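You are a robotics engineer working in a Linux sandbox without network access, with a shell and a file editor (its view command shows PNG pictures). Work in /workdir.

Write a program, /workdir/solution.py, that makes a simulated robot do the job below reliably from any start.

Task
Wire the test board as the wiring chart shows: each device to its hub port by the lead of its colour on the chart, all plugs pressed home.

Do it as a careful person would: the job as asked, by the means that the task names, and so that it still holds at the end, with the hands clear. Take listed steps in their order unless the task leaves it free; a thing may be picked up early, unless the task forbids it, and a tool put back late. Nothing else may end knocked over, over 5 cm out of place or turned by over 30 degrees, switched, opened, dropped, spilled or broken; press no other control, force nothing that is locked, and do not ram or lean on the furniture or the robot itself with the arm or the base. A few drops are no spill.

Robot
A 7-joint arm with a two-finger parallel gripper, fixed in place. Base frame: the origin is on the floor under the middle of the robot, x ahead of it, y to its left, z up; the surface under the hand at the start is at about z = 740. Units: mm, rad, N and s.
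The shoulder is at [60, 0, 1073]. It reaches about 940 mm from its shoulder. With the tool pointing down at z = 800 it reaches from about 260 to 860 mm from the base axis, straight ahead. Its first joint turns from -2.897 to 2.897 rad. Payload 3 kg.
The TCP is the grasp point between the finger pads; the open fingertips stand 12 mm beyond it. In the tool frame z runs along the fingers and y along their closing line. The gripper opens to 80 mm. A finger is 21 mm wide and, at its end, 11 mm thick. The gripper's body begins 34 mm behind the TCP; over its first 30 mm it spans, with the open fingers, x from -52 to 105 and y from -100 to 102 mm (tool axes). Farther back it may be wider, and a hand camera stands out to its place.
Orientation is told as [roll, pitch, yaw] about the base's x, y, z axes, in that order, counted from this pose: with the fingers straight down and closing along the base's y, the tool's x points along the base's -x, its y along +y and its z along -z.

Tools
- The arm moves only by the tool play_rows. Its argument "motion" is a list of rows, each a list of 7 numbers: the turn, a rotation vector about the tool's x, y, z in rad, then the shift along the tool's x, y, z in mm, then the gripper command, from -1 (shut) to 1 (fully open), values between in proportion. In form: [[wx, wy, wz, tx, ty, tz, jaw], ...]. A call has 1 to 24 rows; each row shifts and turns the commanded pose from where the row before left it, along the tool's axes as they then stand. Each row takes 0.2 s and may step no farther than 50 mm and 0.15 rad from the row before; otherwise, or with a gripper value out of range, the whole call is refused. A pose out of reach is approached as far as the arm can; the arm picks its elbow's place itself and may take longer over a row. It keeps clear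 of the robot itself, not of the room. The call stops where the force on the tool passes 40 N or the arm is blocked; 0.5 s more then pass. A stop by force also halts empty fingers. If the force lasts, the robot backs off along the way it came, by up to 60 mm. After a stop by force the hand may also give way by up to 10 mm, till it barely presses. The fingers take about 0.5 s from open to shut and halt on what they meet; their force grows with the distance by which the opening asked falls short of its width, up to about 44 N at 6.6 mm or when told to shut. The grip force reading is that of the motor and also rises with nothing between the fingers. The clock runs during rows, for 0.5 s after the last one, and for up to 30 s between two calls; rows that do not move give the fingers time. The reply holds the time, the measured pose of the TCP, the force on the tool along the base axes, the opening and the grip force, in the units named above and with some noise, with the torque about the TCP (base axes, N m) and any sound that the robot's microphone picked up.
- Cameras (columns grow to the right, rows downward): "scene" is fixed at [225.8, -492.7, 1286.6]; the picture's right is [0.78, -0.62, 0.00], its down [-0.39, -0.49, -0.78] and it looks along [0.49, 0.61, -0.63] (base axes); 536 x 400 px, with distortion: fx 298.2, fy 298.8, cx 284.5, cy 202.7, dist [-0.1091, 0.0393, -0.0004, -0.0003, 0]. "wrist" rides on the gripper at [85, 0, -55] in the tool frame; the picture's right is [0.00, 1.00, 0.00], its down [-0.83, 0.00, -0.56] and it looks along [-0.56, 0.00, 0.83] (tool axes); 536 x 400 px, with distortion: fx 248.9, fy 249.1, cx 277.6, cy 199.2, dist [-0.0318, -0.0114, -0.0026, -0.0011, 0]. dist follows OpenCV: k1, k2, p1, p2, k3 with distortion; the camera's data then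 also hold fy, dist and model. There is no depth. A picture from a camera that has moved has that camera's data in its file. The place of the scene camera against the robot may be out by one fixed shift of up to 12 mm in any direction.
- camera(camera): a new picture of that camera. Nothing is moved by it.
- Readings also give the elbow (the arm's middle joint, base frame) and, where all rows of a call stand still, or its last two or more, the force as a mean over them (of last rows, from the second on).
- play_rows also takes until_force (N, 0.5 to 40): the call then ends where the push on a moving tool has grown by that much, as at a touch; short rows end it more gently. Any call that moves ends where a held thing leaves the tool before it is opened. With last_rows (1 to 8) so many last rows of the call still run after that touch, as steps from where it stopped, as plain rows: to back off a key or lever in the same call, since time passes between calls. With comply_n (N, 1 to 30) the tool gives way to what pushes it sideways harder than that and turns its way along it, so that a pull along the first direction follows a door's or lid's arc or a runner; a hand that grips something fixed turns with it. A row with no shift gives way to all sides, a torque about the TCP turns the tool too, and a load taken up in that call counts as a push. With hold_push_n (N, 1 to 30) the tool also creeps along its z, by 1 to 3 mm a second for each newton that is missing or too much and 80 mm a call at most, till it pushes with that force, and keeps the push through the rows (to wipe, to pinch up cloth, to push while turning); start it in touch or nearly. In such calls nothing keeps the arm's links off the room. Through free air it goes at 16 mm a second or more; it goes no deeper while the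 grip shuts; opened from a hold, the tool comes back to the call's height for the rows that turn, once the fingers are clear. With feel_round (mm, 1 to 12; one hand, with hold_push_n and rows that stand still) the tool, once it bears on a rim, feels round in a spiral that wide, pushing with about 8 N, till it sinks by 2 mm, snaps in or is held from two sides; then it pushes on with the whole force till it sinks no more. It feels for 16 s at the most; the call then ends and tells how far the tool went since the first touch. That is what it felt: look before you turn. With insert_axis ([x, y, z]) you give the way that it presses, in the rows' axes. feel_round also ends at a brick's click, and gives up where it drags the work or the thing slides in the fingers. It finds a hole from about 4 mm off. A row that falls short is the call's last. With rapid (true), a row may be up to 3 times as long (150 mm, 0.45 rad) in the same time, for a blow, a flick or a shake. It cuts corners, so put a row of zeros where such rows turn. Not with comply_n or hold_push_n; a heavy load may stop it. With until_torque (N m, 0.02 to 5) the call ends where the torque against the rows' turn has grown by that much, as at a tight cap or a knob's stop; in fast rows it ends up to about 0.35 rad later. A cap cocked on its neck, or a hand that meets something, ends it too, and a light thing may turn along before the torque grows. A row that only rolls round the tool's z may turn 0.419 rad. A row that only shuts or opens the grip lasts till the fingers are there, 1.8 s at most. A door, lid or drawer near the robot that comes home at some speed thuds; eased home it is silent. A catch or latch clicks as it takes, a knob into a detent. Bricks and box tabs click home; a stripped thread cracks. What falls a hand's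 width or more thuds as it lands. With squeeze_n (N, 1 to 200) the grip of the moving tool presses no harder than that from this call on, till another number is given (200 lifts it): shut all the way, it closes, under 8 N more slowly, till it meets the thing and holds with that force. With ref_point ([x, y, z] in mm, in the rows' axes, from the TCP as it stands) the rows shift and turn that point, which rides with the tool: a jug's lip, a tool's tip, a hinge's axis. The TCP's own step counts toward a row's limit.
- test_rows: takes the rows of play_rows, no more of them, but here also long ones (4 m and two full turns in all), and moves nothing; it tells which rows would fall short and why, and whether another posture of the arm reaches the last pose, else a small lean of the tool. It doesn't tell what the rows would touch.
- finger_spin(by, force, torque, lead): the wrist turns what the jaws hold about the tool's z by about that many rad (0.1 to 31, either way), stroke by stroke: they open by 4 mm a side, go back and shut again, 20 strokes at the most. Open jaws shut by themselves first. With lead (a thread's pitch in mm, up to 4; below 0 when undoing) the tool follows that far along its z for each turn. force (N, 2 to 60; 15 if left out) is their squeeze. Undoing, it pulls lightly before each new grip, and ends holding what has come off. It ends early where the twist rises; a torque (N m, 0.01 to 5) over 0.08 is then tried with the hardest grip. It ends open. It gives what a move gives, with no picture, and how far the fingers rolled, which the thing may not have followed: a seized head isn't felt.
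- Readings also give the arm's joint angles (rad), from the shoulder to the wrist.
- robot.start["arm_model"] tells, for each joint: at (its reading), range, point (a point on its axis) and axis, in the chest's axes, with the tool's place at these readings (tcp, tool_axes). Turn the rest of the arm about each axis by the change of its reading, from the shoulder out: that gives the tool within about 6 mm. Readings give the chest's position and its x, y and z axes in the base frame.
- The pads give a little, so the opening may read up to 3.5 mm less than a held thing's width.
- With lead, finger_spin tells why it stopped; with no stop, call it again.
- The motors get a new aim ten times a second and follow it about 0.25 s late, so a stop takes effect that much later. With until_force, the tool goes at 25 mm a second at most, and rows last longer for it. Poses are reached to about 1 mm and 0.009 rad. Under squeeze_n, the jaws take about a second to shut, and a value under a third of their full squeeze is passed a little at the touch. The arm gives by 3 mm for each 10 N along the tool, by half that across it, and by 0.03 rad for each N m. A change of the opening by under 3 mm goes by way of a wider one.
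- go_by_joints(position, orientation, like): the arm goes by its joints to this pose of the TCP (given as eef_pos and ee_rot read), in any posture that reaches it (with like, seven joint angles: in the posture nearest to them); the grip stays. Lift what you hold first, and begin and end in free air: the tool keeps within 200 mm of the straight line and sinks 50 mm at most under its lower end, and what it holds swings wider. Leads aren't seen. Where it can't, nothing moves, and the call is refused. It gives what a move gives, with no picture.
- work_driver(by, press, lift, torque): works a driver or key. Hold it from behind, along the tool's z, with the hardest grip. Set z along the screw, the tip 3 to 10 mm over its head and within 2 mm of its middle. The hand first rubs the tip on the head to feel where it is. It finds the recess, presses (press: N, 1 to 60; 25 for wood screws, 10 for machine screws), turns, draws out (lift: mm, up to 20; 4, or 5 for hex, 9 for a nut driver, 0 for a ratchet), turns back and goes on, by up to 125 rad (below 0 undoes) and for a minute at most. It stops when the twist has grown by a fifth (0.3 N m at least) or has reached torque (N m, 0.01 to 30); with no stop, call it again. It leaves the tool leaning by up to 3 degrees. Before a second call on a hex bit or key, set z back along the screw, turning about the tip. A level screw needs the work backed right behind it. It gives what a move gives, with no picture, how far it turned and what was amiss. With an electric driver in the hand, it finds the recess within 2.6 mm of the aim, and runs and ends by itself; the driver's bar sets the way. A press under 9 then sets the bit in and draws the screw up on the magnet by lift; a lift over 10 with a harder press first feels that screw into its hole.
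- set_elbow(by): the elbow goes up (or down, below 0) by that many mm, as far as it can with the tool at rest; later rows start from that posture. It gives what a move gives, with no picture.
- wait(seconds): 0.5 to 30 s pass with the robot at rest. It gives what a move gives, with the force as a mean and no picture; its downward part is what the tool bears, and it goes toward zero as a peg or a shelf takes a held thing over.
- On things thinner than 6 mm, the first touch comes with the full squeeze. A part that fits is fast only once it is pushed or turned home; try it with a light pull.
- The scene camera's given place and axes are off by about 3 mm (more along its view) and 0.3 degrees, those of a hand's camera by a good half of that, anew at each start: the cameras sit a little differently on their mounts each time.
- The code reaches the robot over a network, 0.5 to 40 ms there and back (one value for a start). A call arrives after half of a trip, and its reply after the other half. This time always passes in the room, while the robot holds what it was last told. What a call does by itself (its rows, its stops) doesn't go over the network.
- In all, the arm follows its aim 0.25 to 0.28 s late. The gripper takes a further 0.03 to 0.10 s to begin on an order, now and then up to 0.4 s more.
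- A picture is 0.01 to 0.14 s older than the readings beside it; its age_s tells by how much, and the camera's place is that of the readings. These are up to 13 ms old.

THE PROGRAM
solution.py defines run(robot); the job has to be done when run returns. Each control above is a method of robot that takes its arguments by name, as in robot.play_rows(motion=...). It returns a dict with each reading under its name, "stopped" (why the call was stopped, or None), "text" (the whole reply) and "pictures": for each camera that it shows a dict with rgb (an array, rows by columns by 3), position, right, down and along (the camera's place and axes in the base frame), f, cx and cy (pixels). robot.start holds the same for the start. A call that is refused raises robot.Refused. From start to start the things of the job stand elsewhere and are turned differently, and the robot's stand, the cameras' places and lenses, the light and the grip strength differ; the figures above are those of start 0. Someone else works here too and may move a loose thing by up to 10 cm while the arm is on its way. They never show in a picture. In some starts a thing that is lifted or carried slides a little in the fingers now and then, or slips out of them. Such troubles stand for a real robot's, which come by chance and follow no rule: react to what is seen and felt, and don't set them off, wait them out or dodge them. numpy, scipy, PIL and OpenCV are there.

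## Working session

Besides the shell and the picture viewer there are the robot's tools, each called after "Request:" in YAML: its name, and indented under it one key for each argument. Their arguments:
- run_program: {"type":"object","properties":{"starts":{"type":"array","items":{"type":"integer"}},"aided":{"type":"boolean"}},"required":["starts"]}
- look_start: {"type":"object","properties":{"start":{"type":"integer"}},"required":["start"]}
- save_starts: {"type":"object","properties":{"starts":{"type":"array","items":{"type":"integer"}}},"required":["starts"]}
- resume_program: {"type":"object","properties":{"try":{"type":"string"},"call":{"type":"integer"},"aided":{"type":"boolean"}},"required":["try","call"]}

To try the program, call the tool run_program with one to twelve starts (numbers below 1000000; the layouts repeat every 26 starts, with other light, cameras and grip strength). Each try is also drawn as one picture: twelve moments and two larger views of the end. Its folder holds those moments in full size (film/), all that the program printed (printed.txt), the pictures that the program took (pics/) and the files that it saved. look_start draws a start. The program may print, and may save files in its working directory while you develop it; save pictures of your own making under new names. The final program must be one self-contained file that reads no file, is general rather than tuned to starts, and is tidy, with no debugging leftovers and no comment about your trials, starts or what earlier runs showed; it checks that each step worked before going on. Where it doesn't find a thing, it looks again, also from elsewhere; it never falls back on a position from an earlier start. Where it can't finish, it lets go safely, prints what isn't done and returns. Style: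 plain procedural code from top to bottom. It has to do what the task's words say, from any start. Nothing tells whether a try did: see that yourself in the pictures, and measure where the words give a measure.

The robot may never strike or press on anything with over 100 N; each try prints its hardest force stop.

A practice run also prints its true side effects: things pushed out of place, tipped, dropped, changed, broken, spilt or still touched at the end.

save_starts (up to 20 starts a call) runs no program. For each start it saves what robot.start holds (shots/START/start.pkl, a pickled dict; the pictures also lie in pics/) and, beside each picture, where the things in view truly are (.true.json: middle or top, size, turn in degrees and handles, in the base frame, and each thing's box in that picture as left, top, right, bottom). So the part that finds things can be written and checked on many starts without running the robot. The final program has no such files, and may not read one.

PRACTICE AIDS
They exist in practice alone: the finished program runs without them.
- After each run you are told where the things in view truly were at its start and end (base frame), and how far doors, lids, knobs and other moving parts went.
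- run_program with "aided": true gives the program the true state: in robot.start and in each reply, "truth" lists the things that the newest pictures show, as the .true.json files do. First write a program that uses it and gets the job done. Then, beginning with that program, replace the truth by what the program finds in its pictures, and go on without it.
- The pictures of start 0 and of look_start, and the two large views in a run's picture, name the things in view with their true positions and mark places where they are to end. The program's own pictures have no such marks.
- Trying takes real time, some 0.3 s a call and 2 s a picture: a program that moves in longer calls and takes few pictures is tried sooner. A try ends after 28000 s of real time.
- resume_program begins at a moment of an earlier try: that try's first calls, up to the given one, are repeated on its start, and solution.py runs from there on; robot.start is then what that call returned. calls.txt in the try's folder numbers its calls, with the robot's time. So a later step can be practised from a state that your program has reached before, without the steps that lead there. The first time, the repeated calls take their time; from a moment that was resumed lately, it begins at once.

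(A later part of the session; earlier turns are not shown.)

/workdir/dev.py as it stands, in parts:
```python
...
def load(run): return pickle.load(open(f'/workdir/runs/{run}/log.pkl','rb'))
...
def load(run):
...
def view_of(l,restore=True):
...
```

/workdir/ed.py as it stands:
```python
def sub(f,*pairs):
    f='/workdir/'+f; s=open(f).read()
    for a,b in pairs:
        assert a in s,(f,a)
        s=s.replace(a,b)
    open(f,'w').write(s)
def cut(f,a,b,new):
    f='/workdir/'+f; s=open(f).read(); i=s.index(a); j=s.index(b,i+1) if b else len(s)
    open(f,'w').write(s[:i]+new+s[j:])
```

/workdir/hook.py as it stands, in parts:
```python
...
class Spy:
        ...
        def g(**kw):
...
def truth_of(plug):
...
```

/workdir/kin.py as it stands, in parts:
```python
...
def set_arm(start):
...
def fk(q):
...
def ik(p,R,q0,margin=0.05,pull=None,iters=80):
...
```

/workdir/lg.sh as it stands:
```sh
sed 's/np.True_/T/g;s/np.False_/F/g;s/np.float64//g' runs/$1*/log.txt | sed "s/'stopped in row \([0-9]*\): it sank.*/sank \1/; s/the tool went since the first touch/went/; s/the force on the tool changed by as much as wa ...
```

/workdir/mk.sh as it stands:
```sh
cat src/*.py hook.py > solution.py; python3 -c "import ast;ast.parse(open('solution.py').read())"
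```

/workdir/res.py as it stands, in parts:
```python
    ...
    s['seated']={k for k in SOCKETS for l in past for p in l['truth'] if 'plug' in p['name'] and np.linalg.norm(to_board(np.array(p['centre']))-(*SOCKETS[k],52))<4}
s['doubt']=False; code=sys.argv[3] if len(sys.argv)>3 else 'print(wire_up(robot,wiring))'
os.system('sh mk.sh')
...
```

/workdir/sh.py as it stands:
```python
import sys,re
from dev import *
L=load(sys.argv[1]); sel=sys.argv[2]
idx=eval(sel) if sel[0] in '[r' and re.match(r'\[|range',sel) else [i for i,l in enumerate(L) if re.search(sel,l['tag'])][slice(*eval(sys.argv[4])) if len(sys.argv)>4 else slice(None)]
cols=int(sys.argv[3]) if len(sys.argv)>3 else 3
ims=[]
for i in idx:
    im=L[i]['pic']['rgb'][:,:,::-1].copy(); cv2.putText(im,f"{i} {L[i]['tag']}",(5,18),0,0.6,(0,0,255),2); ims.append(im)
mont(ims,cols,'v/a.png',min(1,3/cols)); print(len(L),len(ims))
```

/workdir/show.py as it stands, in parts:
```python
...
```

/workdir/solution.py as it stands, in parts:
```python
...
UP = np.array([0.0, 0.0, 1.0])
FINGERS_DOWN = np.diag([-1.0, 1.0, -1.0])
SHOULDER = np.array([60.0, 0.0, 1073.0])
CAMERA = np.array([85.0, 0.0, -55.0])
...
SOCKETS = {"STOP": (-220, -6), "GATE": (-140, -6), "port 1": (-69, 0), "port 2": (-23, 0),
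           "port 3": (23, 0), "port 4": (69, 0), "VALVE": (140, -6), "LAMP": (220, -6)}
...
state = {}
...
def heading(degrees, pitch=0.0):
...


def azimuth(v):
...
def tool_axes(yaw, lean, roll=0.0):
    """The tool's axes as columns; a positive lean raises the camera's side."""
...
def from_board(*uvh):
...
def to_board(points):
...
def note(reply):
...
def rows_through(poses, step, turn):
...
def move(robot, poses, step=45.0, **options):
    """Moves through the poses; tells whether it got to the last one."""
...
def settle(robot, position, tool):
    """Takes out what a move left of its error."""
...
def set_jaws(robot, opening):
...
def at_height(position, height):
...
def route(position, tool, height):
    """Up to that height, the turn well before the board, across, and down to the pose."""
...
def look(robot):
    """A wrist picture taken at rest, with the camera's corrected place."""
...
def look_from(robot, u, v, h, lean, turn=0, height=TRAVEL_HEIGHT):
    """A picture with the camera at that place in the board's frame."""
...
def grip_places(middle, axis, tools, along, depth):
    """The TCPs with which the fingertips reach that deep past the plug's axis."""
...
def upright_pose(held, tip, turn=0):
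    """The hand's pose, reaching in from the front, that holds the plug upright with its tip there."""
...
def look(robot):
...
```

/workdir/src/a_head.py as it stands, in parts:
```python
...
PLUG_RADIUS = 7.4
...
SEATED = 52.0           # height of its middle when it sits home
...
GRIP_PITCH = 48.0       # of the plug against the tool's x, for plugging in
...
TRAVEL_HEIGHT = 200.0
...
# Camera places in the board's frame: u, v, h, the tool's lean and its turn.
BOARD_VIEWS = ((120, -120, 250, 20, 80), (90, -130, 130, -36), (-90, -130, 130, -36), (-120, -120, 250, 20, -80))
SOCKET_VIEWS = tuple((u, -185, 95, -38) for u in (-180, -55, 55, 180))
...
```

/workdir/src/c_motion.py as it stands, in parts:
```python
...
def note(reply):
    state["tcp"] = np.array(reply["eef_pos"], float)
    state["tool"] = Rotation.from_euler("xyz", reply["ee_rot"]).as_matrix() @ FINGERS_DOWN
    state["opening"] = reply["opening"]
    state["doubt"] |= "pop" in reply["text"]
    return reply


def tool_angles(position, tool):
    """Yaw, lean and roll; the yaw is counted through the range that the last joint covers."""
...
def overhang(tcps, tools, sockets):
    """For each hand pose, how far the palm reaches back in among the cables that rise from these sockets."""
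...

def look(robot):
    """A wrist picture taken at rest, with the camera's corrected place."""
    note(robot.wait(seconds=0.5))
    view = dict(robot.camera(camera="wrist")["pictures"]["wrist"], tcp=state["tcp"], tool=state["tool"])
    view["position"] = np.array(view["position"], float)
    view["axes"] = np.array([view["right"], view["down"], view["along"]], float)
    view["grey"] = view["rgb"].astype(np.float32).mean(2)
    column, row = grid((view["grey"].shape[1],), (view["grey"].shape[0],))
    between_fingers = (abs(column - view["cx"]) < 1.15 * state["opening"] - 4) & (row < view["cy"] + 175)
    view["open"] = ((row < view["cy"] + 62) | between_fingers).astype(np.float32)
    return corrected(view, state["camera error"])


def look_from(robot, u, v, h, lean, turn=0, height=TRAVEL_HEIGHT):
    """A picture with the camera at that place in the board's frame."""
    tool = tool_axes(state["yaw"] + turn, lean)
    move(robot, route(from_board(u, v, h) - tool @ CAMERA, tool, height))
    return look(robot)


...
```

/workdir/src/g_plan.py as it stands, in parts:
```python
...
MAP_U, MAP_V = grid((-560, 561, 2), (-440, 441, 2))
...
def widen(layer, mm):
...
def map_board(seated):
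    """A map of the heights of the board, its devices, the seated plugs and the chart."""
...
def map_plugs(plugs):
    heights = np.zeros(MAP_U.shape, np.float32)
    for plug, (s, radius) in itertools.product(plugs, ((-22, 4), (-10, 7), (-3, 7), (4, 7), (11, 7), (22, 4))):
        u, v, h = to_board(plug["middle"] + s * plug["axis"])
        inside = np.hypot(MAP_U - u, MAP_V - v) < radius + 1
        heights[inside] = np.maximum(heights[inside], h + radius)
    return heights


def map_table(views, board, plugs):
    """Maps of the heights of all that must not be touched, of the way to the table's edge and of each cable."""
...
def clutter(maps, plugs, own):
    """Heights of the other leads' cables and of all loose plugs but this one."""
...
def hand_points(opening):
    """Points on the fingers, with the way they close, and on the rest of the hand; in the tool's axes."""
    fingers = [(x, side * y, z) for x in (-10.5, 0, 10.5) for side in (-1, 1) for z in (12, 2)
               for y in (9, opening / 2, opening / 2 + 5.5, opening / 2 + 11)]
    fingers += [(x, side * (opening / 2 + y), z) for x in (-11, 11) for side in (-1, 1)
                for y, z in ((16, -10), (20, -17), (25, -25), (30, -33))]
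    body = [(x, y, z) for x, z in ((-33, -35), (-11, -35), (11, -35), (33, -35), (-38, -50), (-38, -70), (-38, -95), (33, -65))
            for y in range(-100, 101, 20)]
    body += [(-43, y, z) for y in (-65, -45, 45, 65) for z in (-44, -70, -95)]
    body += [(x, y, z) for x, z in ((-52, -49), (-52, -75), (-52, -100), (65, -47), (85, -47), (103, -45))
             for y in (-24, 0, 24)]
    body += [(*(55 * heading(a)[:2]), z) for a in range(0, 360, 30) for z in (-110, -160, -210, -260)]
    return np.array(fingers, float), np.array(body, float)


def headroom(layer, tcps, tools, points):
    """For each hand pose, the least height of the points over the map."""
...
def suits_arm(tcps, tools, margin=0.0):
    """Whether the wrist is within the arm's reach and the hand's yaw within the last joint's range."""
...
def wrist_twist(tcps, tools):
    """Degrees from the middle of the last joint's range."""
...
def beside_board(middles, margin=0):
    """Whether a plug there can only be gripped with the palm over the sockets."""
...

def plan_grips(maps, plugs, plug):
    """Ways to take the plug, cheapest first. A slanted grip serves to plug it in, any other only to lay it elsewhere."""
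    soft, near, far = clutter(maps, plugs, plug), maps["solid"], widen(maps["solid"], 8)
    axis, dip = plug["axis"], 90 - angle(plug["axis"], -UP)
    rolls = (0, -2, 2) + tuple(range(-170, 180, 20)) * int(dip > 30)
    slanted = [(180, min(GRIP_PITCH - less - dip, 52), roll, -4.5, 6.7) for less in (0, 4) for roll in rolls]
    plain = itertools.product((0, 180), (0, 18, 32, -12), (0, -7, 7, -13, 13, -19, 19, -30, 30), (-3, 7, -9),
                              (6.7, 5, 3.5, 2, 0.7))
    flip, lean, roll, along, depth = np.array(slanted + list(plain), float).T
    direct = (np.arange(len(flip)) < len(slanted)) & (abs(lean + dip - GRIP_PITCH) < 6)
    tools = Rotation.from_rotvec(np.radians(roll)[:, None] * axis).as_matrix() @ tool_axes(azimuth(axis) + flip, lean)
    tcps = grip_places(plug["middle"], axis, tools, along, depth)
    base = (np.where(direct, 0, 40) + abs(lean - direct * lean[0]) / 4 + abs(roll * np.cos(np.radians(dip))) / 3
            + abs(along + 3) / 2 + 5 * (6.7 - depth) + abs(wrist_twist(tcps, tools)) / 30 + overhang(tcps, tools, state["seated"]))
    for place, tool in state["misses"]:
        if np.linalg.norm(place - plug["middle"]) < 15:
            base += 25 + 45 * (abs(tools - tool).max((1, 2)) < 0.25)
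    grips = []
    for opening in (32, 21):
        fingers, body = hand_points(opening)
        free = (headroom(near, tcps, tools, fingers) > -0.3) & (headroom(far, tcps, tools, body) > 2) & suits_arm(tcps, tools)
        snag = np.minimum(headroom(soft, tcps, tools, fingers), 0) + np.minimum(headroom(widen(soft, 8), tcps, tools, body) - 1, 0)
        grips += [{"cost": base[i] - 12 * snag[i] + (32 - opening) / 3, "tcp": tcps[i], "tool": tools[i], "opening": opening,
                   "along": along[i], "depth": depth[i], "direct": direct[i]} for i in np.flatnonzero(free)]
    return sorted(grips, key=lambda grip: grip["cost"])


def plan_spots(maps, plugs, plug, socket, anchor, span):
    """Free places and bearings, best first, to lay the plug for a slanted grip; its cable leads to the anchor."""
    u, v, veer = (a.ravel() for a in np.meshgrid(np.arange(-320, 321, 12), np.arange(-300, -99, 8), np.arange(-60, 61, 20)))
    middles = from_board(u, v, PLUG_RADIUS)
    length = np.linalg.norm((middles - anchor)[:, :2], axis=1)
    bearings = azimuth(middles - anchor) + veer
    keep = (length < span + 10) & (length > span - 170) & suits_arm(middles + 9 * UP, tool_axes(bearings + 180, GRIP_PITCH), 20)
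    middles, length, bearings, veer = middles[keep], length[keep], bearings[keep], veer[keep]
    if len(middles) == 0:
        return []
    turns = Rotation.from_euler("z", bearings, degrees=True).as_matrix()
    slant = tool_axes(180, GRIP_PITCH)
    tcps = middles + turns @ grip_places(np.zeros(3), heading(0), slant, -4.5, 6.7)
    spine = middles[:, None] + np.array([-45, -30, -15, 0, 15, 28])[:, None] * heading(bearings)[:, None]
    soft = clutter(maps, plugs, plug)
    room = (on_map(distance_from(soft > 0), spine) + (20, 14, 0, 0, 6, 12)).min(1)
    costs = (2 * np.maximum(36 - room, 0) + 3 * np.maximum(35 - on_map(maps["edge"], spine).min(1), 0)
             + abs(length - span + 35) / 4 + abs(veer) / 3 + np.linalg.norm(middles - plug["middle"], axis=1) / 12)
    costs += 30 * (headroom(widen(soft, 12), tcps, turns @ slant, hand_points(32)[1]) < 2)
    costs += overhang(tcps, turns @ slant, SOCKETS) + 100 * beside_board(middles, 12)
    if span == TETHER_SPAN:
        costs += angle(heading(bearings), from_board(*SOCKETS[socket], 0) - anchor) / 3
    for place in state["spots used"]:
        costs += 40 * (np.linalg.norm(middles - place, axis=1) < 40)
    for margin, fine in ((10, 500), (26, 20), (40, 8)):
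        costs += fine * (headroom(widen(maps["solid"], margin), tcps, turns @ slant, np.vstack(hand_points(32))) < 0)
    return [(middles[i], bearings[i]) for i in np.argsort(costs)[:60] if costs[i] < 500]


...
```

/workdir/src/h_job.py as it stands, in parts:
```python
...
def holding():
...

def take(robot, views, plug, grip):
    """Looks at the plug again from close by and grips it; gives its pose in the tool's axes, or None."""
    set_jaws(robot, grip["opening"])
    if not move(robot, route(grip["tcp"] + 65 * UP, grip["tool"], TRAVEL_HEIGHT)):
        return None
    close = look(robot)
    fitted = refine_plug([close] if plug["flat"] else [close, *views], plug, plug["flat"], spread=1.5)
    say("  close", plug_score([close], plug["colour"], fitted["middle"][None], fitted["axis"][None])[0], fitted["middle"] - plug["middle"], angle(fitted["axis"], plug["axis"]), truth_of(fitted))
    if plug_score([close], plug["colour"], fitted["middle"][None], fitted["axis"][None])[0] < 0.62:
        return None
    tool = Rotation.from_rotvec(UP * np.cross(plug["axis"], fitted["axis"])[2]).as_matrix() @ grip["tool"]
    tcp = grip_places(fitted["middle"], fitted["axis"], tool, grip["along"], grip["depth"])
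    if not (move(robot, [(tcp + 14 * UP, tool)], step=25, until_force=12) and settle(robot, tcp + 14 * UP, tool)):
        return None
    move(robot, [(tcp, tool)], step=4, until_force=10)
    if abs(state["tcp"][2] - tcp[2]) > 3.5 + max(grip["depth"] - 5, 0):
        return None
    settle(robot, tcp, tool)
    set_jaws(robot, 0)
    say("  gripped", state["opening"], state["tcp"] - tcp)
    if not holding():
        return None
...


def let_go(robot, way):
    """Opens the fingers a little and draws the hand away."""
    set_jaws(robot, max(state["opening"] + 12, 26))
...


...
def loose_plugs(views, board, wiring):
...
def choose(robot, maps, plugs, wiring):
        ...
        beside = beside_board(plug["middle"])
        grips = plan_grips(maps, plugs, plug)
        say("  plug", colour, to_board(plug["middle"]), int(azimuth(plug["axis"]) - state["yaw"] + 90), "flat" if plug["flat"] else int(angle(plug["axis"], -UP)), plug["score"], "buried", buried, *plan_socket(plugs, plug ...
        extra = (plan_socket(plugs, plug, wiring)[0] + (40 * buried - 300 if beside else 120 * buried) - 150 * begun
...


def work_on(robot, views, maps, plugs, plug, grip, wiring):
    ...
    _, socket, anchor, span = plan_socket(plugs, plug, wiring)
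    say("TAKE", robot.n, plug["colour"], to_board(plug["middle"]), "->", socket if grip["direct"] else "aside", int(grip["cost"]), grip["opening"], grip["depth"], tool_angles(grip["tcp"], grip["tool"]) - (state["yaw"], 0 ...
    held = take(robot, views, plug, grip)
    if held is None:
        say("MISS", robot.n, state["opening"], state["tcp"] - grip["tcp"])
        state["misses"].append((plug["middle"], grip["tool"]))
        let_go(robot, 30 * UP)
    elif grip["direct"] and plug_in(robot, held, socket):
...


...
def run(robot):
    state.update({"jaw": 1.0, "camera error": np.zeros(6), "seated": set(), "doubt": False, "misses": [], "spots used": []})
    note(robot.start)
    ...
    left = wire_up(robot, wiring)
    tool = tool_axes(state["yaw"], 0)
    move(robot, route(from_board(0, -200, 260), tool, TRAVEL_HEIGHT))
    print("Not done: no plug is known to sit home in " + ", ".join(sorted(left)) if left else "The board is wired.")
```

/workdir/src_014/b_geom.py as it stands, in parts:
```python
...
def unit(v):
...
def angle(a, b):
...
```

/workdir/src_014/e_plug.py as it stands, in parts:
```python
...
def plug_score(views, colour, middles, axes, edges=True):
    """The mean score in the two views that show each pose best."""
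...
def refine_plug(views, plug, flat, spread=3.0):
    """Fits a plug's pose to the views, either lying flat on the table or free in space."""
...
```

View /workdir/v/a.png

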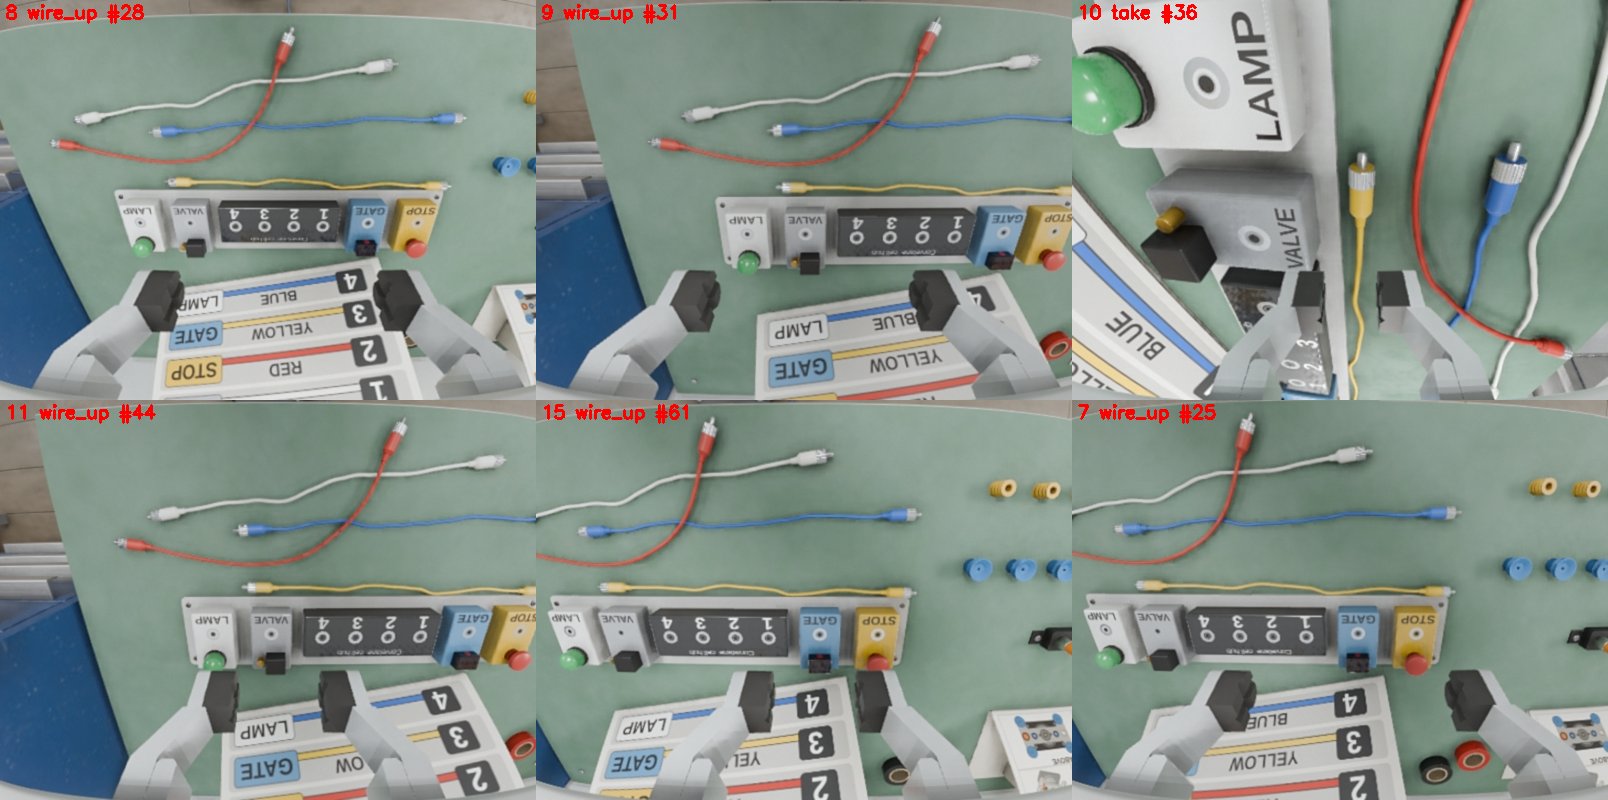

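```bash
cd /workdir && python3 res.py 019_start7 31 "probe(robot)" && cat >> solution.py <<'E'
def yel():
    return [(to_board(np.array(p['centre'])).round(1).tolist(),p['yaw'],p['tilt']) for p in ROBOT.truth if p['name']=='yellow plug']
def probe(robot):
    look_from(robot,0,-210,370,8); print(yel())
    set_jaws(robot,0)
    for u,v in ((155,-63.6),(-251,-57.1)):
        tool=tool_axes(state['yaw'],0)
        tcp=from_board(u,v+8.5,14.8+12)
        move(robot,route(tcp+12*UP,tool,200)); settle(robot,tcp+12*UP,tool)
        r=note(robot.play_rows(motion=rows_through([(tcp-3*UP,tool)],2,0.1),until_force=4)); print('touch',r['stopped'],to_board(state['tcp']),r['ft_force'])
        for k in range(3):
            r=note(robot.play_rows(motion=rows_through([(state['tcp']-12*heading(state['yaw']),tool)],3,0.1),hold_push_n=5)); print('drag',r['stopped'],to_board(state['tcp']),r['ft_force'])
            look(robot); print(yel())
        move(robot,[(state['tcp']+60*UP,tool)],step=10)
        look(robot); print('after',yel())
    look_from(robot,0,-210,370,8); print(yel())
    set_jaws(robot,26)
    held=-grip_places(np.zeros(3),heading(0,48),np.eye(3),-4.5,6.7),heading(0,48)
    for s in ('STOP','port 2','LAMP'):
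        tcp,tool=upright_pose(held,from_board(*SOCKETS[s],80))
        move(robot,route(tcp,tool,200)); print(s,robot.q)
        move(robot,[(state['tcp']-110*heading(state['yaw'])+60*UP,tool)]); print(' back',robot.q)
        move(robot,[(at_height(state['tcp'],220),tool)]); print(' up',robot.q)
        t=tool_axes(state['yaw'],8); p=from_board(0,-210,370)-t@CAMERA
        az=np.radians(azimuth(p-SHOULDER))
        r=note(robot.go_by_joints(position=p.tolist(),orientation=Rotation.from_matrix(t@FINGERS_DOWN).as_euler('xyz').tolist(),like=[az,0.3,0,1.8,0,1.0,az-np.radians(state['yaw'])]))
        print(' joints',robot.q,state['tcp']-p,r['text'][:300])
E
```

```text
set()
```

Request:
resume_program:
  try: "019_start7"
  call: 31
  aided: true

```text
start 7: the program ran to its end; ended at 121 s after 54 calls; force stops 0; side effects: none; picture: runs/021_start7/film.png
truly, at the start (base frame, mm): red lead middle [399.0, 438.0, 747.0]; red plug middle [218.0, 453.0, 747.0], turned 112.0 degrees; red plug middle [537.0, 305.0, 747.0], turned -144.0 degrees; yellow lead middle [320.0, 614.0, 743.0]; yellow plug middle [178.0, 760.0, 747.0], turned 44.0 degrees; yellow plug middle [461.0, 467.0, 747.0], turned 44.0 degrees; white lead middle [310.0, 434.0, 743.0]; white plug middle [145.0, 554.0, 747.0], turned 54.0 degrees; white plug middle [475.0, 314.0, 747.0], turned 54.0 degrees; blue lead middle [261.0, 543.0, 743.0]; blue plug middle [110.0, 680.0, 747.0], turned 48.0 degrees; blue plug middle [411.0, 406.0, 747.0], turned 48.0 degrees
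truly, at the end (base frame, mm): red lead middle [400.0, 438.0, 747.0]; red plug middle [218.0, 453.0, 747.0], turned 112.0 degrees; red plug middle [537.0, 305.0, 747.0], turned -144.0 degrees; yellow lead middle [309.0, 602.0, 747.0]; yellow plug middle [148.0, 725.0, 747.0], turned 58.0 degrees; yellow plug middle [449.0, 455.0, 747.0], turned -137.0 degrees; white lead middle [310.0, 434.0, 743.0]; white plug middle [145.0, 554.0, 747.0], turned 54.0 degrees; white plug middle [475.0, 314.0, 747.0], turned 54.0 degrees; blue lead middle [261.0, 543.0, 743.0]; blue plug middle [110.0, 680.0, 747.0], turned 48.0 degrees; blue plug middle [411.0, 406.0, 747.0], turned 48.0 degrees; wiring chart middle [557.0, 779.0, 873.0], turned -34.0 degrees
3, 3.6]
[([-252.4, -74.3, 6.8], 45.0, 90), ([155.6, -81.0, 6.8], -136.0, 90)]
after [([-252.4, -74.3, 6.8], 45.0, 90), ([155.6, -81.0, 6.8], -137.0, 90)]
touch None [-250.85443705  -48.69982755   23.62957868] [0.6, -0.1, 0.3]
drag None [-250.50882113  -58.81172894   17.72957868] [0.6, 0.2, 5.0]
[([-251.7, -76.4, 6.8], 48.0, 90), ([155.6, -81.0, 6.8], -137.0, 90)]
drag None [-251.65062676  -72.10444423   11.92957868] [-0.2, 1.4, 1.1]
[([-251.0, -89.9, 6.8], 54.0, 90), ([155.6, -81.0, 6.8], -137.0, 90)]
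drag None [-250.45748207  -83.48980351   11.82957868] [2.8, 1.5, 4.3]
[([-248.9, -101.9, 6.8], 58.0, 90), ([155.6, -81.0, 6.8], -137.0, 90)]
after [([-248.2, -102.6, 6.8], 58.0, 90), ([155.6, -81.0, 6.8], -137.0, 90)]
[([-248.2, -102.6, 6.8], 58.0, 90), ([155.6, -81.0, 6.8], -137.0, 90)]
STOP [1.655, 0.892, -0.386, 1.541, -0.763, 0.222, 1.417]
 back [1.943, 0.578, -0.557, 1.936, -0.923, 0.232, 1.618]
 up [1.916, 0.469, -0.511, 1.955, -0.878, 0.311, 1.513]
 joints [1.096, 0.194, 0.033, 1.866, 0.049, 1.211, 0.323] [-0.01727421  0.13848165  0.22403604] clock: 102.6
eef_pos: [301.8, 527.9, 1044.1]
ee_rot: [0.005, 0.138, 0.784]
ft_force: [0.2, 0.7, -0.5]
torque: [0.0, 0.04, 0.01]
opening: 25.8
gripper_force: 0.0
joint angles: [1.096, 0.194, 0.033, 1.866, 0.049, 1.211, 0.323]
elbow: [118.4, 124.7, 1366.5]
chest position: [0.2, -0.1, 1072.9]
chest axe
port 2 [1.285, 0.707, -0.295, 1.759, -1.621, 0.035, 1.943]
 back [1.15, 0.316, -0.049, 2.169, -1.827, 0.211, 2.082]
 up [1.136, 0.208, -0.044, 2.227, -1.553, 0.194, 1.796]
 joints [1.009, 0.195, 0.124, 1.864, 0.03, 1.215, 0.335] [-0.11727421 -0.26151835  0.12403604] clock: 111.1
eef_pos: [301.7, 527.5, 1044.0]
ee_rot: [0.005, 0.14, 0.785]
ft_force: [-0.1, 1.0, 0.4]
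torque: [-0.01, -0.02, 0.01]
opening: 25.8
gripper_force: 0.1
joint angles: [1.009, 0.195, 0.124, 1.864, 0.03, 1.215, 0.335]
elbow: [127.9, 125.1, 1367.2]
chest position: [0.1, -0.1, 1072.9]
chest ax
LAMP [1.183, 0.757, -0.646, 2.03, -0.892, -0.503, 1.045]
 back [1.485, 0.44, -0.902, 2.513, -0.71, -0.553, 0.754]
 up [1.499, 0.229, -0.929, 2.527, -0.796, -0.377, 0.731]
 joints [1.108, 0.194, 0.021, 1.864, 0.049, 1.216, 0.325] [-0.91727421  0.13848165  0.22403604] clock: 120.6
eef_pos: [300.9, 527.9, 1044.1]
ee_rot: [0.002, 0.14, 0.786]
ft_force: [0.1, -0.5, 0.0]
torque: [0.06, -0.01, 0.02]
opening: 25.8
gripper_force: 0.0
joint angles: [1.108, 0.194, 0.021, 1.864, 0.049, 1.216, 0.325]
elbow: [123.2, 127.2, 1368.8]
chest position: [0.2, -0.1, 1072.9]
chest ax
```

```bash
cd /workdir && head -9 runs/021_start7/printed.txt; sh lg.sh 021_start7 | head; python3 sh.py 021_start7 "range(1,9)" 4
```

```text
[([-251.7, -56.6, 6.8], 44.0, 90), ([155.6, -64.0, 6.8], 44.0, 90)]
touch None [153.88858629 -55.09866039  25.72957868] [-0.2, -0.1, 1.8]
drag None [153.73806199 -66.69509701  25.72957868] [-1.2, -0.5, 4.7]
[([-252.4, -63.0, 6.8], 45.0, 90), ([155.6, -69.7, 6.8], -136.0, 90)]
drag None [153.37535022 -78.36207778  25.62957868] [-1.4, 0.8, 2.5]
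[([-252.4, -68.6, 6.8], 45.0, 90), ([155.6, -75.3, 6.8], -136.0, 90)]
drag None [153.29525904 -90.31212319  25.82957868] [1.1, 1.3, 3.6]
[([-252.4, -74.3, 6.8], 45.0, 90), ([155.6, -81.0, 6.8], -136.0, 90)]
after [([-252.4, -74.3, 6.8], 45.0, 90), ([155.6, -81.0, 6.8], -137.0, 90)]
10 8sed: can't read runs/021_start7*/log.txt: No such file or directory
```

View /workdir/v/a.png

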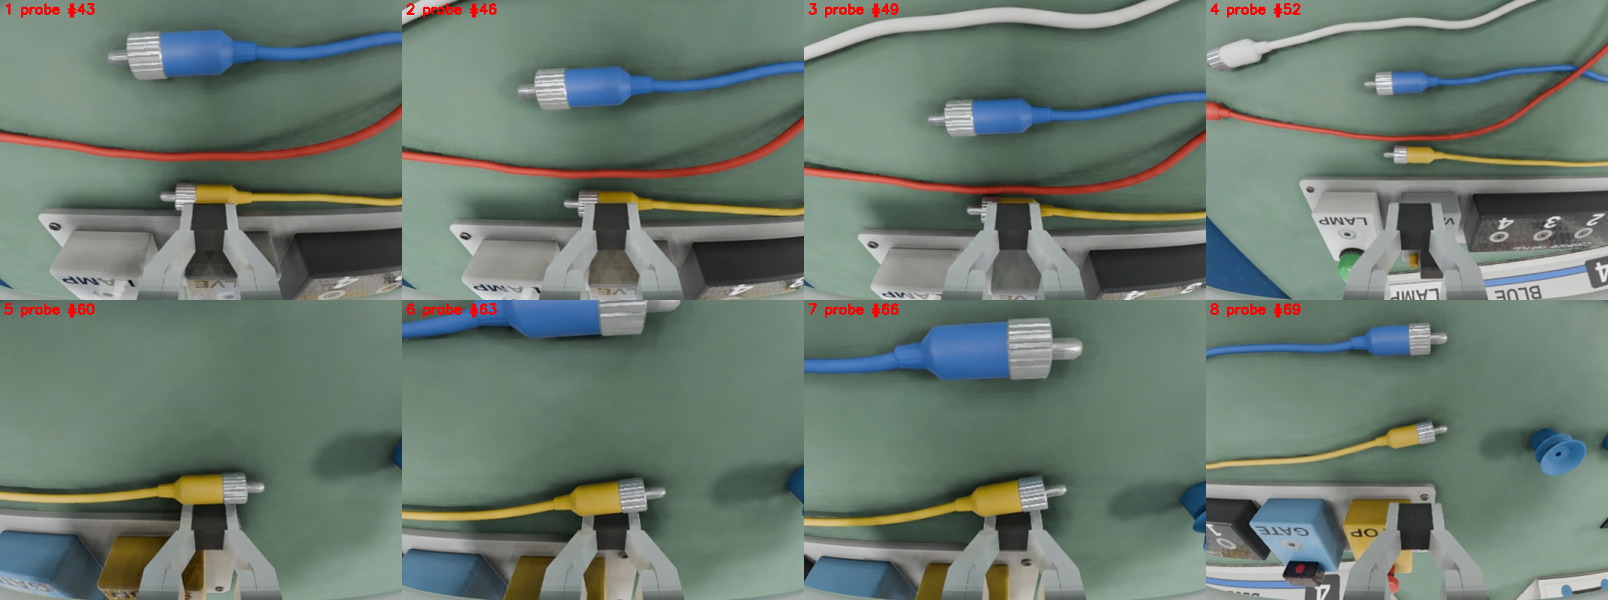

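```bash
cd /workdir && python3 - <<'E'
from dev import *
import kin
L=load('019_start7'); state.update(L[10]['state'])
kin.set_arm(pickle.load(open('shots/7/start.pkl','rb')))
pts=np.vstack(hand_points(30))
for q0 in ([1.375, 0.538, -0.108, 1.665, 2.847, -0.572, -2.4],[1.136, 0.208, -0.044, 2.227, -1.553, 0.194, 1.796],[1.499, 0.229, -0.929, 2.527, -0.796, -0.377, 0.731],[1.2,0.3,0,2.2,2.7,0.3,-2.3]):
    p,R,_,_=kin.fk(q0); u,v,h=to_board(p)
    q0=kin.ik(from_board(u,-170,250),R,q0,margin=0)
    if q0 is None: print('no ik'); continue
    t=tool_axes(state['yaw'],0); g=from_board(np.clip(u,-130,130),-200,280); az=np.radians(azimuth(g-SHOULDER))
    q1=kin.ik(g,t,[az,0.2,0,1.9,0,1.2,az-np.radians(state['yaw'])])
    print(q0.round(2),q1.round(2),tool_angles(p,R).round())
    for s in np.linspace(0,1,7):
        p,R,_,_=kin.fk(q0+s*(q1-q0)); P=to_board(p+pts@R.T); print('  ',to_board(p).round(),'max v',P[:,1].max().round(),'min h',P[:,2].min().round())
# arch heights
for l in load('019_start0')[-1:]:
    state.update(l['state'])
    for t in l['truth']:
        if 'lead' in t['name']: print(t['name'],t['top_z']-740,[to_board(np.array(c)).round().tolist() for c in t['corners']])
import glob
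for d in sorted(glob.glob('runs/01[249]*')):
    s=load(d[5:])[-1].get('state')
    if s: print(d,s['origin'].round(),np.hypot(*s['origin'][:2]).round(),round(azimuth(s['origin'])),round(s['yaw']),np.round(s.get('chart',0)))
E
```

```text
no ik
[ 1.16  0.02 -0.02  2.4  -1.47  0.23  1.73] [ 1.23 -0.    0.    2.21  0.    0.93  0.44] [ 45. -42.   0.]
   [ -23. -170.  250.] max v -154.0 min h 215.0
   [ -11. -150.  265.] max v -132.0 min h 232.0
   [   1. -141.  274.] max v -121.0 min h 248.0
   [   9. -144.  278.] max v -115.0 min h 258.0
   [   9. -156.  278.] max v -119.0 min h 259.0
   [  -1. -175.  277.] max v -130.0 min h 261.0
   [ -23. -200.  280.] max v -145.0 min h 268.0
[ 1.5  -0.09 -0.71  2.75  0.21 -0.28 -0.23] [ 0.94 -0.13  0.    2.36  0.    0.91  0.15] [ 45. -42.  -0.]
   [ 220. -170.  250.] max v -154.0 min h 215.0
   [ 197. -163.  248.] max v -146.0 min h 224.0
   [ 176. -161.  248.] max v -137.0 min h 231.0
   [ 159. -164.  252.] max v -132.0 min h 234.0
   [ 145. -172.  258.] max v -133.0 min h 242.0
   [ 136. -185.  267.] max v -138.0 min h 253.0
   [ 130. -200.  280.] max v -145.0 min h 268.0
[ 1.2   0.05  0.07  2.28  2.57  0.14 -2.12] [1.23 0.   0.   2.21 0.   0.93 0.44] [ 35. -44.  33.]
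   [ -25. -170.  250.] max v -148.0 min h 196.0
   [ -43. -143.  282.] max v -109.0 min h 224.0
   [ -70. -137.  304.] max v -90.0 min h 248.0
   [ -91. -151.  311.] max v -96.0 min h 260.0
   [ -94. -173.  303.] max v -116.0 min h 270.0
   [ -71. -193.  289.] max v -139.0 min h 268.0
   [ -25. -200.  280.] max v -145.0 min h 268.0
red lead 181.0 [[-222.0, -5.0, 97.0], [-222.0, -6.0, 86.0], [-22.0, -1.0, 86.0], [-36.0, 47.0, 156.0]]
yellow lead 148.0 [[-141.0, -5.0, 97.0], [-140.0, -7.0, 76.0], [58.0, 16.0, 139.0], [57.0, 33.0, 148.0]]
white lead 190.0 [[-70.0, 0.0, 76.0], [140.0, -6.0, 76.0], [141.0, -4.0, 97.0], [-69.0, 5.0, 129.0]]
blue lead 219.0 [[70.0, 2.0, 97.0], [69.0, -0.0, 76.0], [221.0, -4.0, 81.0], [222.0, -0.0, 107.0]]
runs/012_start13 [538. 551. 740.] 770.0 46 45 [-28.  94.   0.]
runs/012_start6 [537. 622. 740.] 822.0 49 45 [ 84. 168.  -3.]
runs/012_start7 [396. 622. 740.] 738.0 58 45 [ 20. 134.  12.]
runs/014_start0 [502. 587. 740.] 772.0 49 45 [ 40. 112.  -9.]
runs/014_start7 [396. 622. 740.] 738.0 58 45 [ 20. 134.  12.]
runs/019_start0 [502. 587. 740.] 772.0 49 45 [ 40. 112.  -9.]
runs/019_start17 [573. 516. 740.] 771.0 42 45 [ 89. 136. -15.]
runs/019_start2 [502. 516. 740.] 720.0 46 45 [  4. 100.  -6.]
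runs/019_start4 [467. 552. 740.] 723.0 50 45 [ 0. 76.  0.]
runs/019_start6 [537. 622. 740.] 822.0 49 45 [ 84. 168.  -3.]
runs/019_start7 [396. 622. 740.] 738.0 58 45 [ 20. 134.  12.]
```

```bash
cd /workdir && cp -r src src_019 && python3 - <<'E'
from ed import *
sub('src/c_motion.py',
('''    state["opening"] = reply["opening"]
''','''    state["opening"] = reply["opening"]
    state["joints"] = reply["joint angles"]
'''),
('''def look(robot):
''','''def unwind(robot):
    """Takes the arm by its joints to a plain posture before the board, as leaning back can wind the wrist up."""
    u, v, _ = to_board(state["tcp"])
    move(robot, route(from_board(u, min(v, -160), TRAVEL_HEIGHT + 20), state["tool"], TRAVEL_HEIGHT))
    position, yaw = from_board(np.clip(u, -130, 130), -160, 300), np.radians(state["yaw"])
    bearing = np.radians(azimuth(position - SHOULDER))
    try:
        note(robot.go_by_joints(position=position.tolist(), orientation=[0, 0, yaw],
                                like=[bearing, 0.1, 0, 2.0, 0, 1.0, bearing - yaw]))
    except robot.Refused as refusal:
        print("The wrist could not be unwound:", refusal)


def look(robot):
'''),
('''    move(robot, route(from_board(u, v, h) - tool @ CAMERA, tool, height))
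    return look(robot)''',
'''    position = from_board(u, v, h) - tool @ CAMERA
    if abs(state["joints"][4]) > 2.2 or (lean > 0 and state["joints"][5] < 0.6):
        unwind(robot)
    move(robot, route(position, tool, height))
    return look(robot)'''))
sub('src/a_head.py',('BOARD_VIEWS = ((120, -120, 250, 20, 80), (90, -130, 130, -36), (-90, -130, 130, -36), (-120, -120, 250, 20, -80))',
 'BOARD_VIEWS = ((120, -120, 250, 20, 80), (-120, -120, 250, 20, -80), (-90, -130, 130, -36), (90, -130, 130, -36))'))
sub('src/g_plan.py',
('''               for y in (9, opening / 2, opening / 2 + 5.5, opening / 2 + 11)]
    fingers += [(x, side * (opening / 2 + y), z) for x in (-11, 11) for side in (-1, 1)
                for y, z in ((16, -10), (20, -17), (25, -25), (30, -33))]''',
'''               for y in (min(9, opening), opening / 2, opening / 2 + 5.5, opening / 2 + 11.5)]
    fingers += [(x, side * (opening / 2 + y), z) for x in (-11.8, 0, 11.8) for side in (-1, 1)
                for y, z in ((15, -4), (22, -8), (22, -12), (23, -17), (26, -25), (30, -33))]'''))
cut('src/g_plan.py','def plan_grips','def plan_spots','''def rate_poses(maps, plugs, plug, tcps, tools, opening, margin=2):
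    """For each pose of the hand at the plug, a cost for what it comes close to; endless where it is barred."""
    fingers, body = hand_points(opening)
    soft = clutter(maps, plugs, plug)
    free = (suits_arm(tcps, tools) & (headroom(widen(maps["solid"], margin), tcps, tools, fingers) > -0.3)
            & (headroom(widen(maps["solid"], 8), tcps, tools, body) > 2))
    snag = np.minimum(headroom(soft, tcps, tools, fingers), 0) + np.minimum(headroom(widen(soft, 8), tcps, tools, body) - 1, 0)
    costs = abs(wrist_twist(tcps, tools)) / 30 + overhang(tcps, tools, state["seated"]) - 12 * snag
    for colour, place, tool in state["tried"]:
        if colour == plug["colour"] and np.linalg.norm(place - plug["middle"]) < 12:
            costs += 25 + 45 * (abs(tools - tool).max((1, 2)) < 0.25)
    return np.where(free, costs, np.inf)


def plan_grips(maps, plugs, plug):
    """Ways to take the plug. A slanted grip serves to plug it in, any other only to lay it elsewhere."""
    axis, dip = plug["axis"], 90 - angle(plug["axis"], -UP)
    rolls = (0, -2, 2) + tuple(range(-170, 180, 20)) * int(dip > 30)
    slanted = [(180, min(GRIP_PITCH - less - dip, 52), roll, -4.5, 6.7) for less in (0, 4) for roll in rolls]
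    plain = itertools.product((0, 180), (0, 18, 32, -12, -26), (0, -7, 7, -13, 13, -19, 19, -30, 30), (-3, 7, -9),
                              (6.7, 5, 3.5, 2))
    flip, lean, roll, along, depth = np.array(slanted + list(plain), float).T
    direct = (np.arange(len(flip)) < len(slanted)) & (abs(lean + dip - GRIP_PITCH) < 6)
    tools = Rotation.from_rotvec(np.radians(roll)[:, None] * axis).as_matrix() @ tool_axes(azimuth(axis) + flip, lean)
    tcps = grip_places(plug["middle"], axis, tools, along, depth)
    base = (np.where(direct, 0, 40) + abs(lean - direct * lean[0]) / 4 + abs(roll * np.cos(np.radians(dip))) / 3
            + abs(along + 3) / 2 + 7 * (6.7 - depth))
    grips = []
    for opening in (32, 21):
        costs = base + (32 - opening) / 3 + rate_poses(maps, plugs, plug, tcps, tools, opening)
        grips += [{"cost": costs[i], "tcp": tcps[i], "tool": tools[i], "opening": opening, "depth": depth[i],
                   "direct": direct[i]} for i in np.flatnonzero(costs < np.inf)]
    return grips


def plan_drags(maps, plugs, plug):
    """Ways to draw the plug off the board with shut fingers: raked from behind, or rolled under the fingertips."""
    back = unit(np.cross(UP, plug["axis"]))
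    back *= np.sign(back @ heading(state["yaw"]))
    if back @ heading(state["yaw"]) < 0.5 or not beside_board(plug["middle"]):
        return []
    drags = []
    for cost, lean, behind, rise, way in ((70, -28, 10, 0, 65), (72, -14, 10, 0, 65), (74, 0, 10, 0, 65),
                                          (80, -28, 6, 4.5, 65), (66, 0, -2, PLUG_RADIUS, 36)):
        tool = tool_axes(azimuth(back), lean)
        tcp = plug["middle"] + behind * back + rise * UP - tool @ (10.5, 0, 12)
        cost += rate_poses(maps, plugs, plug, tcp[None], tool[None], 0, margin=0)[0]
        if cost < np.inf and headroom(maps["solid"], tcp[None] - way * back, tool[None], np.vstack(hand_points(0))) > 0:
            drags.append({"cost": cost, "tcp": tcp, "tool": tool, "opening": 0, "direct": False, "way": way})
    return drags


''')
cut('src/h_job.py','def take(','def let_go','''def close_in(robot, views, plug, grip):
    """Looks at the plug again from close by and goes to just over it; gives the plug and the hand's pose, or None."""
    set_jaws(robot, grip["opening"])
    if not move(robot, route(grip["tcp"] + 65 * UP, grip["tool"], TRAVEL_HEIGHT)):
        return None
    close = look(robot)
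    fitted = refine_plug([close] if plug["flat"] else [close, *views], plug, plug["flat"], spread=1.5)
    say("  close", plug_score([close], plug["colour"], fitted["middle"][None], fitted["axis"][None])[0], fitted["middle"] - plug["middle"], angle(fitted["axis"], plug["axis"]), truth_of(fitted))
    if plug_score([close], plug["colour"], fitted["middle"][None], fitted["axis"][None])[0] < 0.62:
        return None
    turn = Rotation.from_rotvec(UP * np.cross(plug["axis"], fitted["axis"])[2]).as_matrix()
    tcp, tool = fitted["middle"] + turn @ (grip["tcp"] - plug["middle"]), turn @ grip["tool"]
    if move(robot, [(tcp + 14 * UP, tool)], step=25, until_force=12) and settle(robot, tcp + 14 * UP, tool):
        return fitted, tcp, tool
    return None


def take(robot, plug, tcp, tool, depth):
    """Goes down and grips the plug; gives its pose in the tool's axes, or None."""
    move(robot, [(tcp, tool)], step=4, until_force=10)
    if abs(state["tcp"][2] - tcp[2]) > 3.5 + max(depth - 5, 0):
        return None
    settle(robot, tcp, tool)
    set_jaws(robot, 0)
    say("  gripped", state["opening"], state["tcp"] - tcp)
    if not holding():
        return None
    middle = state["tool"].T @ (plug["middle"] - state["tcp"]) * (1, 0, 1)
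    return [middle, unit(state["tool"].T @ plug["axis"] * (1, 0, 1))]


def drag(robot, tcp, tool, way):
    """Sets the shut fingertips down and draws them that far toward the camera's side under a light push."""
    move(robot, [(tcp, tool)], step=3, until_force=5)
    say("  drag", state["tcp"] - tcp)
    if state["tcp"][2] - tcp[2] < 8:
        rows = rows_through([(state["tcp"] + way * heading(azimuth(tool[:, 0])), tool)], 3.5, 0.1)
        note(robot.play_rows(motion=rows, hold_push_n=4, insert_axis=(tool.T @ -UP).tolist()))
    move(robot, [(state["tcp"] + 40 * UP, tool)], step=10)


''')
sub('src/h_job.py',
('''        grips = plan_grips(maps, plugs, plug)
''','''        grips = sorted(plan_grips(maps, plugs, plug) + plan_drags(maps, plugs, plug), key=lambda grip: grip["cost"])
'''),
('''grip["opening"], grip["depth"], tool_angles''','''grip["opening"], grip.get("depth", grip.get("way")), tool_angles'''),
('''    held = take(robot, views, plug, grip)
    if held is None:
        say("MISS", robot.n, state["opening"], state["tcp"] - grip["tcp"])
        state["misses"].append((plug["middle"], grip["tool"]))
''','''    state["tried"].append((plug["colour"], plug["middle"], grip["tool"]))
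    aim = close_in(robot, views, plug, grip)
    if aim and "way" in grip:
        drag(robot, *aim[1:], grip["way"])
        return
    held = aim and take(robot, *aim, grip["depth"])
    if held is None:
        say("MISS", robot.n, state["opening"], state["tcp"] - grip["tcp"])
'''),
('"misses": []','"tried": []'),
('''    tool = tool_axes(state["yaw"], 0)
    move(robot, route(from_board(0, -200, 260), tool, TRAVEL_HEIGHT))
''','''    unwind(robot)
'''))
E
sed -i "s/s\['doubt'\]=False;/s['doubt']=False; s.setdefault('tried',[]);/" res.py
cat > t_plan.py <<'E'
import sys
from dev import *
say=lambda *a:None
wiring={'port 1': 'white', 'VALVE': 'white', 'port 2': 'red', 'STOP': 'red', 'port 3': 'yellow', 'GATE': 'yellow', 'port 4': 'blue', 'LAMP': 'blue'}
for arg in sys.argv[1:]:
    run,i=arg.split(':'); L=load(run); i=int(i)
    V=[view_of(l) for l in L[i-1:i+2]]; state.setdefault('tried',[])
    board=map_board(state['seated']); plugs=loose_plugs(V,board,wiring); maps=map_table(V,board,plugs)
    print(run,state['seated'])
    for p in plugs:
        t=time.time(); g=sorted(plan_grips(maps,plugs,p)+plan_drags(maps,plugs,p),key=lambda g:g['cost'])
        if beside_board(p['middle']) or '-a' in run:
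            print(' ',p['colour'],to_board(p['middle']).round(),int(azimuth(p['axis'])-state['yaw']+90),[(int(x['cost']),'D' if x['direct'] else 'drag' if 'way' in x else 'top',x['opening'],float(x.get('depth',x.get('way'))),(tool_angles(x['tcp'],x['tool'])-(state['yaw'],0,0)).round().astype(int).tolist()) for x in g[:1]+[x for x in g[1:] if 'way' in x][:2]],round(time.time()-t,2))
E
sh lg.sh 019_start17 | grep SURVEY | tail -3; python3 t_plan.py 019_start7:8 019_start17:8 019_start0:8 019_start2:8 019_start6:8
```

```text
SURVEY 521 87 764
SURVEY 560 94 811
SURVEY 587 102 839
019_start7 set()
  yellow [155. -64.   7.] -1 [(67, 'drag', 0, 36.0, [-1, 0, 0]), (81, 'drag', 0, 65.0, [-1, -28, 0])] 3.07
  yellow [-251.  -57.    7.] 179 [(68, 'drag', 0, 36.0, [0, 0, 0])] 2.51
019_start17 set()
  yellow [151. -63.   7.] 11 [(66, 'drag', 0, 36.0, [12, 0, 0])] 2.69
  yellow [-252.  -61.    7.] 177 [(68, 'drag', 0, 36.0, [-2, 0, 0]), (82, 'drag', 0, 65.0, [-2, -28, 0])] 2.33
  blue [243. -72.   7.] -1 [(66, 'drag', 0, 36.0, [-1, 0, 0]), (70, 'drag', 0, 65.0, [-1, -28, 0]), (72, 'drag', 0, 65.0, [-1, -14, 0])] 1.78
019_start0 set()
  red [-57.  -8.  44.] 139 [(40, 'top', 32, 6.7, [50, 0, 0]), (69, 'drag', 0, 36.0, [-40, 0, 0]), (73, 'drag', 0, 65.0, [-40, -28, 0])] 2.07
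  yellow [-222.  -73.    7.] 182 [(68, 'drag', 0, 36.0, [2, 0, 0]), (72, 'drag', 0, 65.0, [2, -28, 0]), (74, 'drag', 0, 65.0, [2, -14, 0])] 1.79
  yellow [185. -63.   7.] 1 [(67, 'drag', 0, 36.0, [2, 0, 0]), (81, 'drag', 0, 65.0, [2, -28, 0])] 1.7
019_start2 set()
  yellow [121. -74.   7.] 11 [(65, 'top', 21, 5.0, [101, 18, 0]), (66, 'drag', 0, 36.0, [11, 0, 0]), (70, 'drag', 0, 65.0, [11, -28, 0])] 1.08
  white [-147.   95.   34.] 190 [] 1.42
019_start6 set()
  red [282. -82.   7.] -2 [(44, 'top', 32, 6.7, [-93, 0, 0]), (67, 'drag', 0, 36.0, [-3, 0, 0]), (71, 'drag', 0, 65.0, [-3, -28, 0])] 2.08
  yellow [154. -67.   7.] -11 [(67, 'drag', 0, 36.0, [-11, 0, 0]), (81, 'drag', 0, 65.0, [-11, -28, 0])] 2.45
  yellow [-252.  -68.    7.] 178 [(72, 'drag', 0, 65.0, [-1, -28, 0]), (74, 'drag', 0, 65.0, [-1, -14, 0]), (82, 'drag', 0, 65.0, [-1, -28, 0])] 2.13
```

```bash
cd /workdir && python3 - <<'E'
from ed import *
sub('src/g_plan.py',
('''    heights = np.zeros(MAP_U.shape, np.float32)
    for plug, (s, radius) in itertools.product(plugs, ((-22, 4), (-10, 7), (-3, 7), (4, 7), (11, 7), (22, 4))):
        u, v, h = to_board(plug["middle"] + s * plug["axis"])
        inside = np.hypot(MAP_U - u, MAP_V - v) < radius + 1
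        heights[inside] = np.maximum(heights[inside], h + radius)
    return heights''',
'''    heights = np.zeros(MAP_U.shape, np.float32)
    beads = [(*to_board(plug["middle"] + s * plug["axis"]), radius) for plug in plugs
             for s, radius in ((-22, 4), (-10, 7), (-3, 7), (4, 7), (11, 7), (22, 4))]
    for u, v, h, radius in sorted(beads, key=lambda bead: bead[2] + bead[3]):
        cv2.circle(heights, (round(4 * (u - MAP_U[0, 0])), round(4 * (v - MAP_V[0, 0]))), 4 * radius + 2, h + radius, -1, shift=3)
    return heights'''),
('''((70, -28, 10, 0, 65), (72, -14, 10, 0, 65), (74, 0, 10, 0, 65),
                                          (80, -28, 6, 4.5, 65), (66, 0, -2, PLUG_RADIUS, 36))''',
'''((58, -28, 10, 0, 65), (60, -14, 10, 0, 65), (62, 0, 10, 0, 65),
                                          (76, -28, 6, 4.5, 65), (66, 0, -2, PLUG_RADIUS, 36))'''))
E
python3 t_plan.py 019_start17:8 019_start6:8; sh mk.sh
cat > brief.sh <<'E'
for d in runs/$1*; do echo "== $d"; sh lg.sh ${d#runs/} | grep -vE "^  (plug|close|gripped|held|pressed True|SEATED|inspect|lay|drag)|^SURVEY|heard: snap', sank|out of reach" | awk '/^   off/{n++; if(n>3) next} {print}' | sed 's/ 32 6.70//; s/,7.4\]/]/; s/\.\([],]\)/\1/g; s/\(\.[0-9]\)\([],]\)/\2/g' | cut -c1-130 | head -${2:-70}; done
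E
```

```text
019_start17 set()
  yellow [151. -63.   7.] 11 [(66, 'drag', 0, 36.0, [12, 0, 0])] 0.29
  yellow [-252.  -61.    7.] 177 [(68, 'drag', 0, 36.0, [-2, 0, 0]), (78, 'drag', 0, 65.0, [-2, -28, 0])] 0.29
  blue [243. -72.   7.] -1 [(58, 'drag', 0, 65.0, [-1, -28, 0]), (60, 'drag', 0, 65.0, [-1, -14, 0]), (62, 'drag', 0, 65.0, [-1, 0, 0])] 0.29
019_start6 set()
  red [282. -82.   7.] -2 [(44, 'top', 32, 6.7, [-93, 0, 0]), (59, 'drag', 0, 65.0, [-3, -28, 0]), (61, 'drag', 0, 65.0, [-3, -14, 0])] 0.23
  yellow [154. -67.   7.] -11 [(67, 'drag', 0, 36.0, [-11, 0, 0]), (77, 'drag', 0, 65.0, [-11, -28, 0])] 0.19
  yellow [-252.  -68.    7.] 178 [(60, 'drag', 0, 65.0, [-1, -28, 0]), (62, 'drag', 0, 65.0, [-1, -14, 0]), (78, 'drag', 0, 65.0, [-1, -28, 0])] 0.23
```

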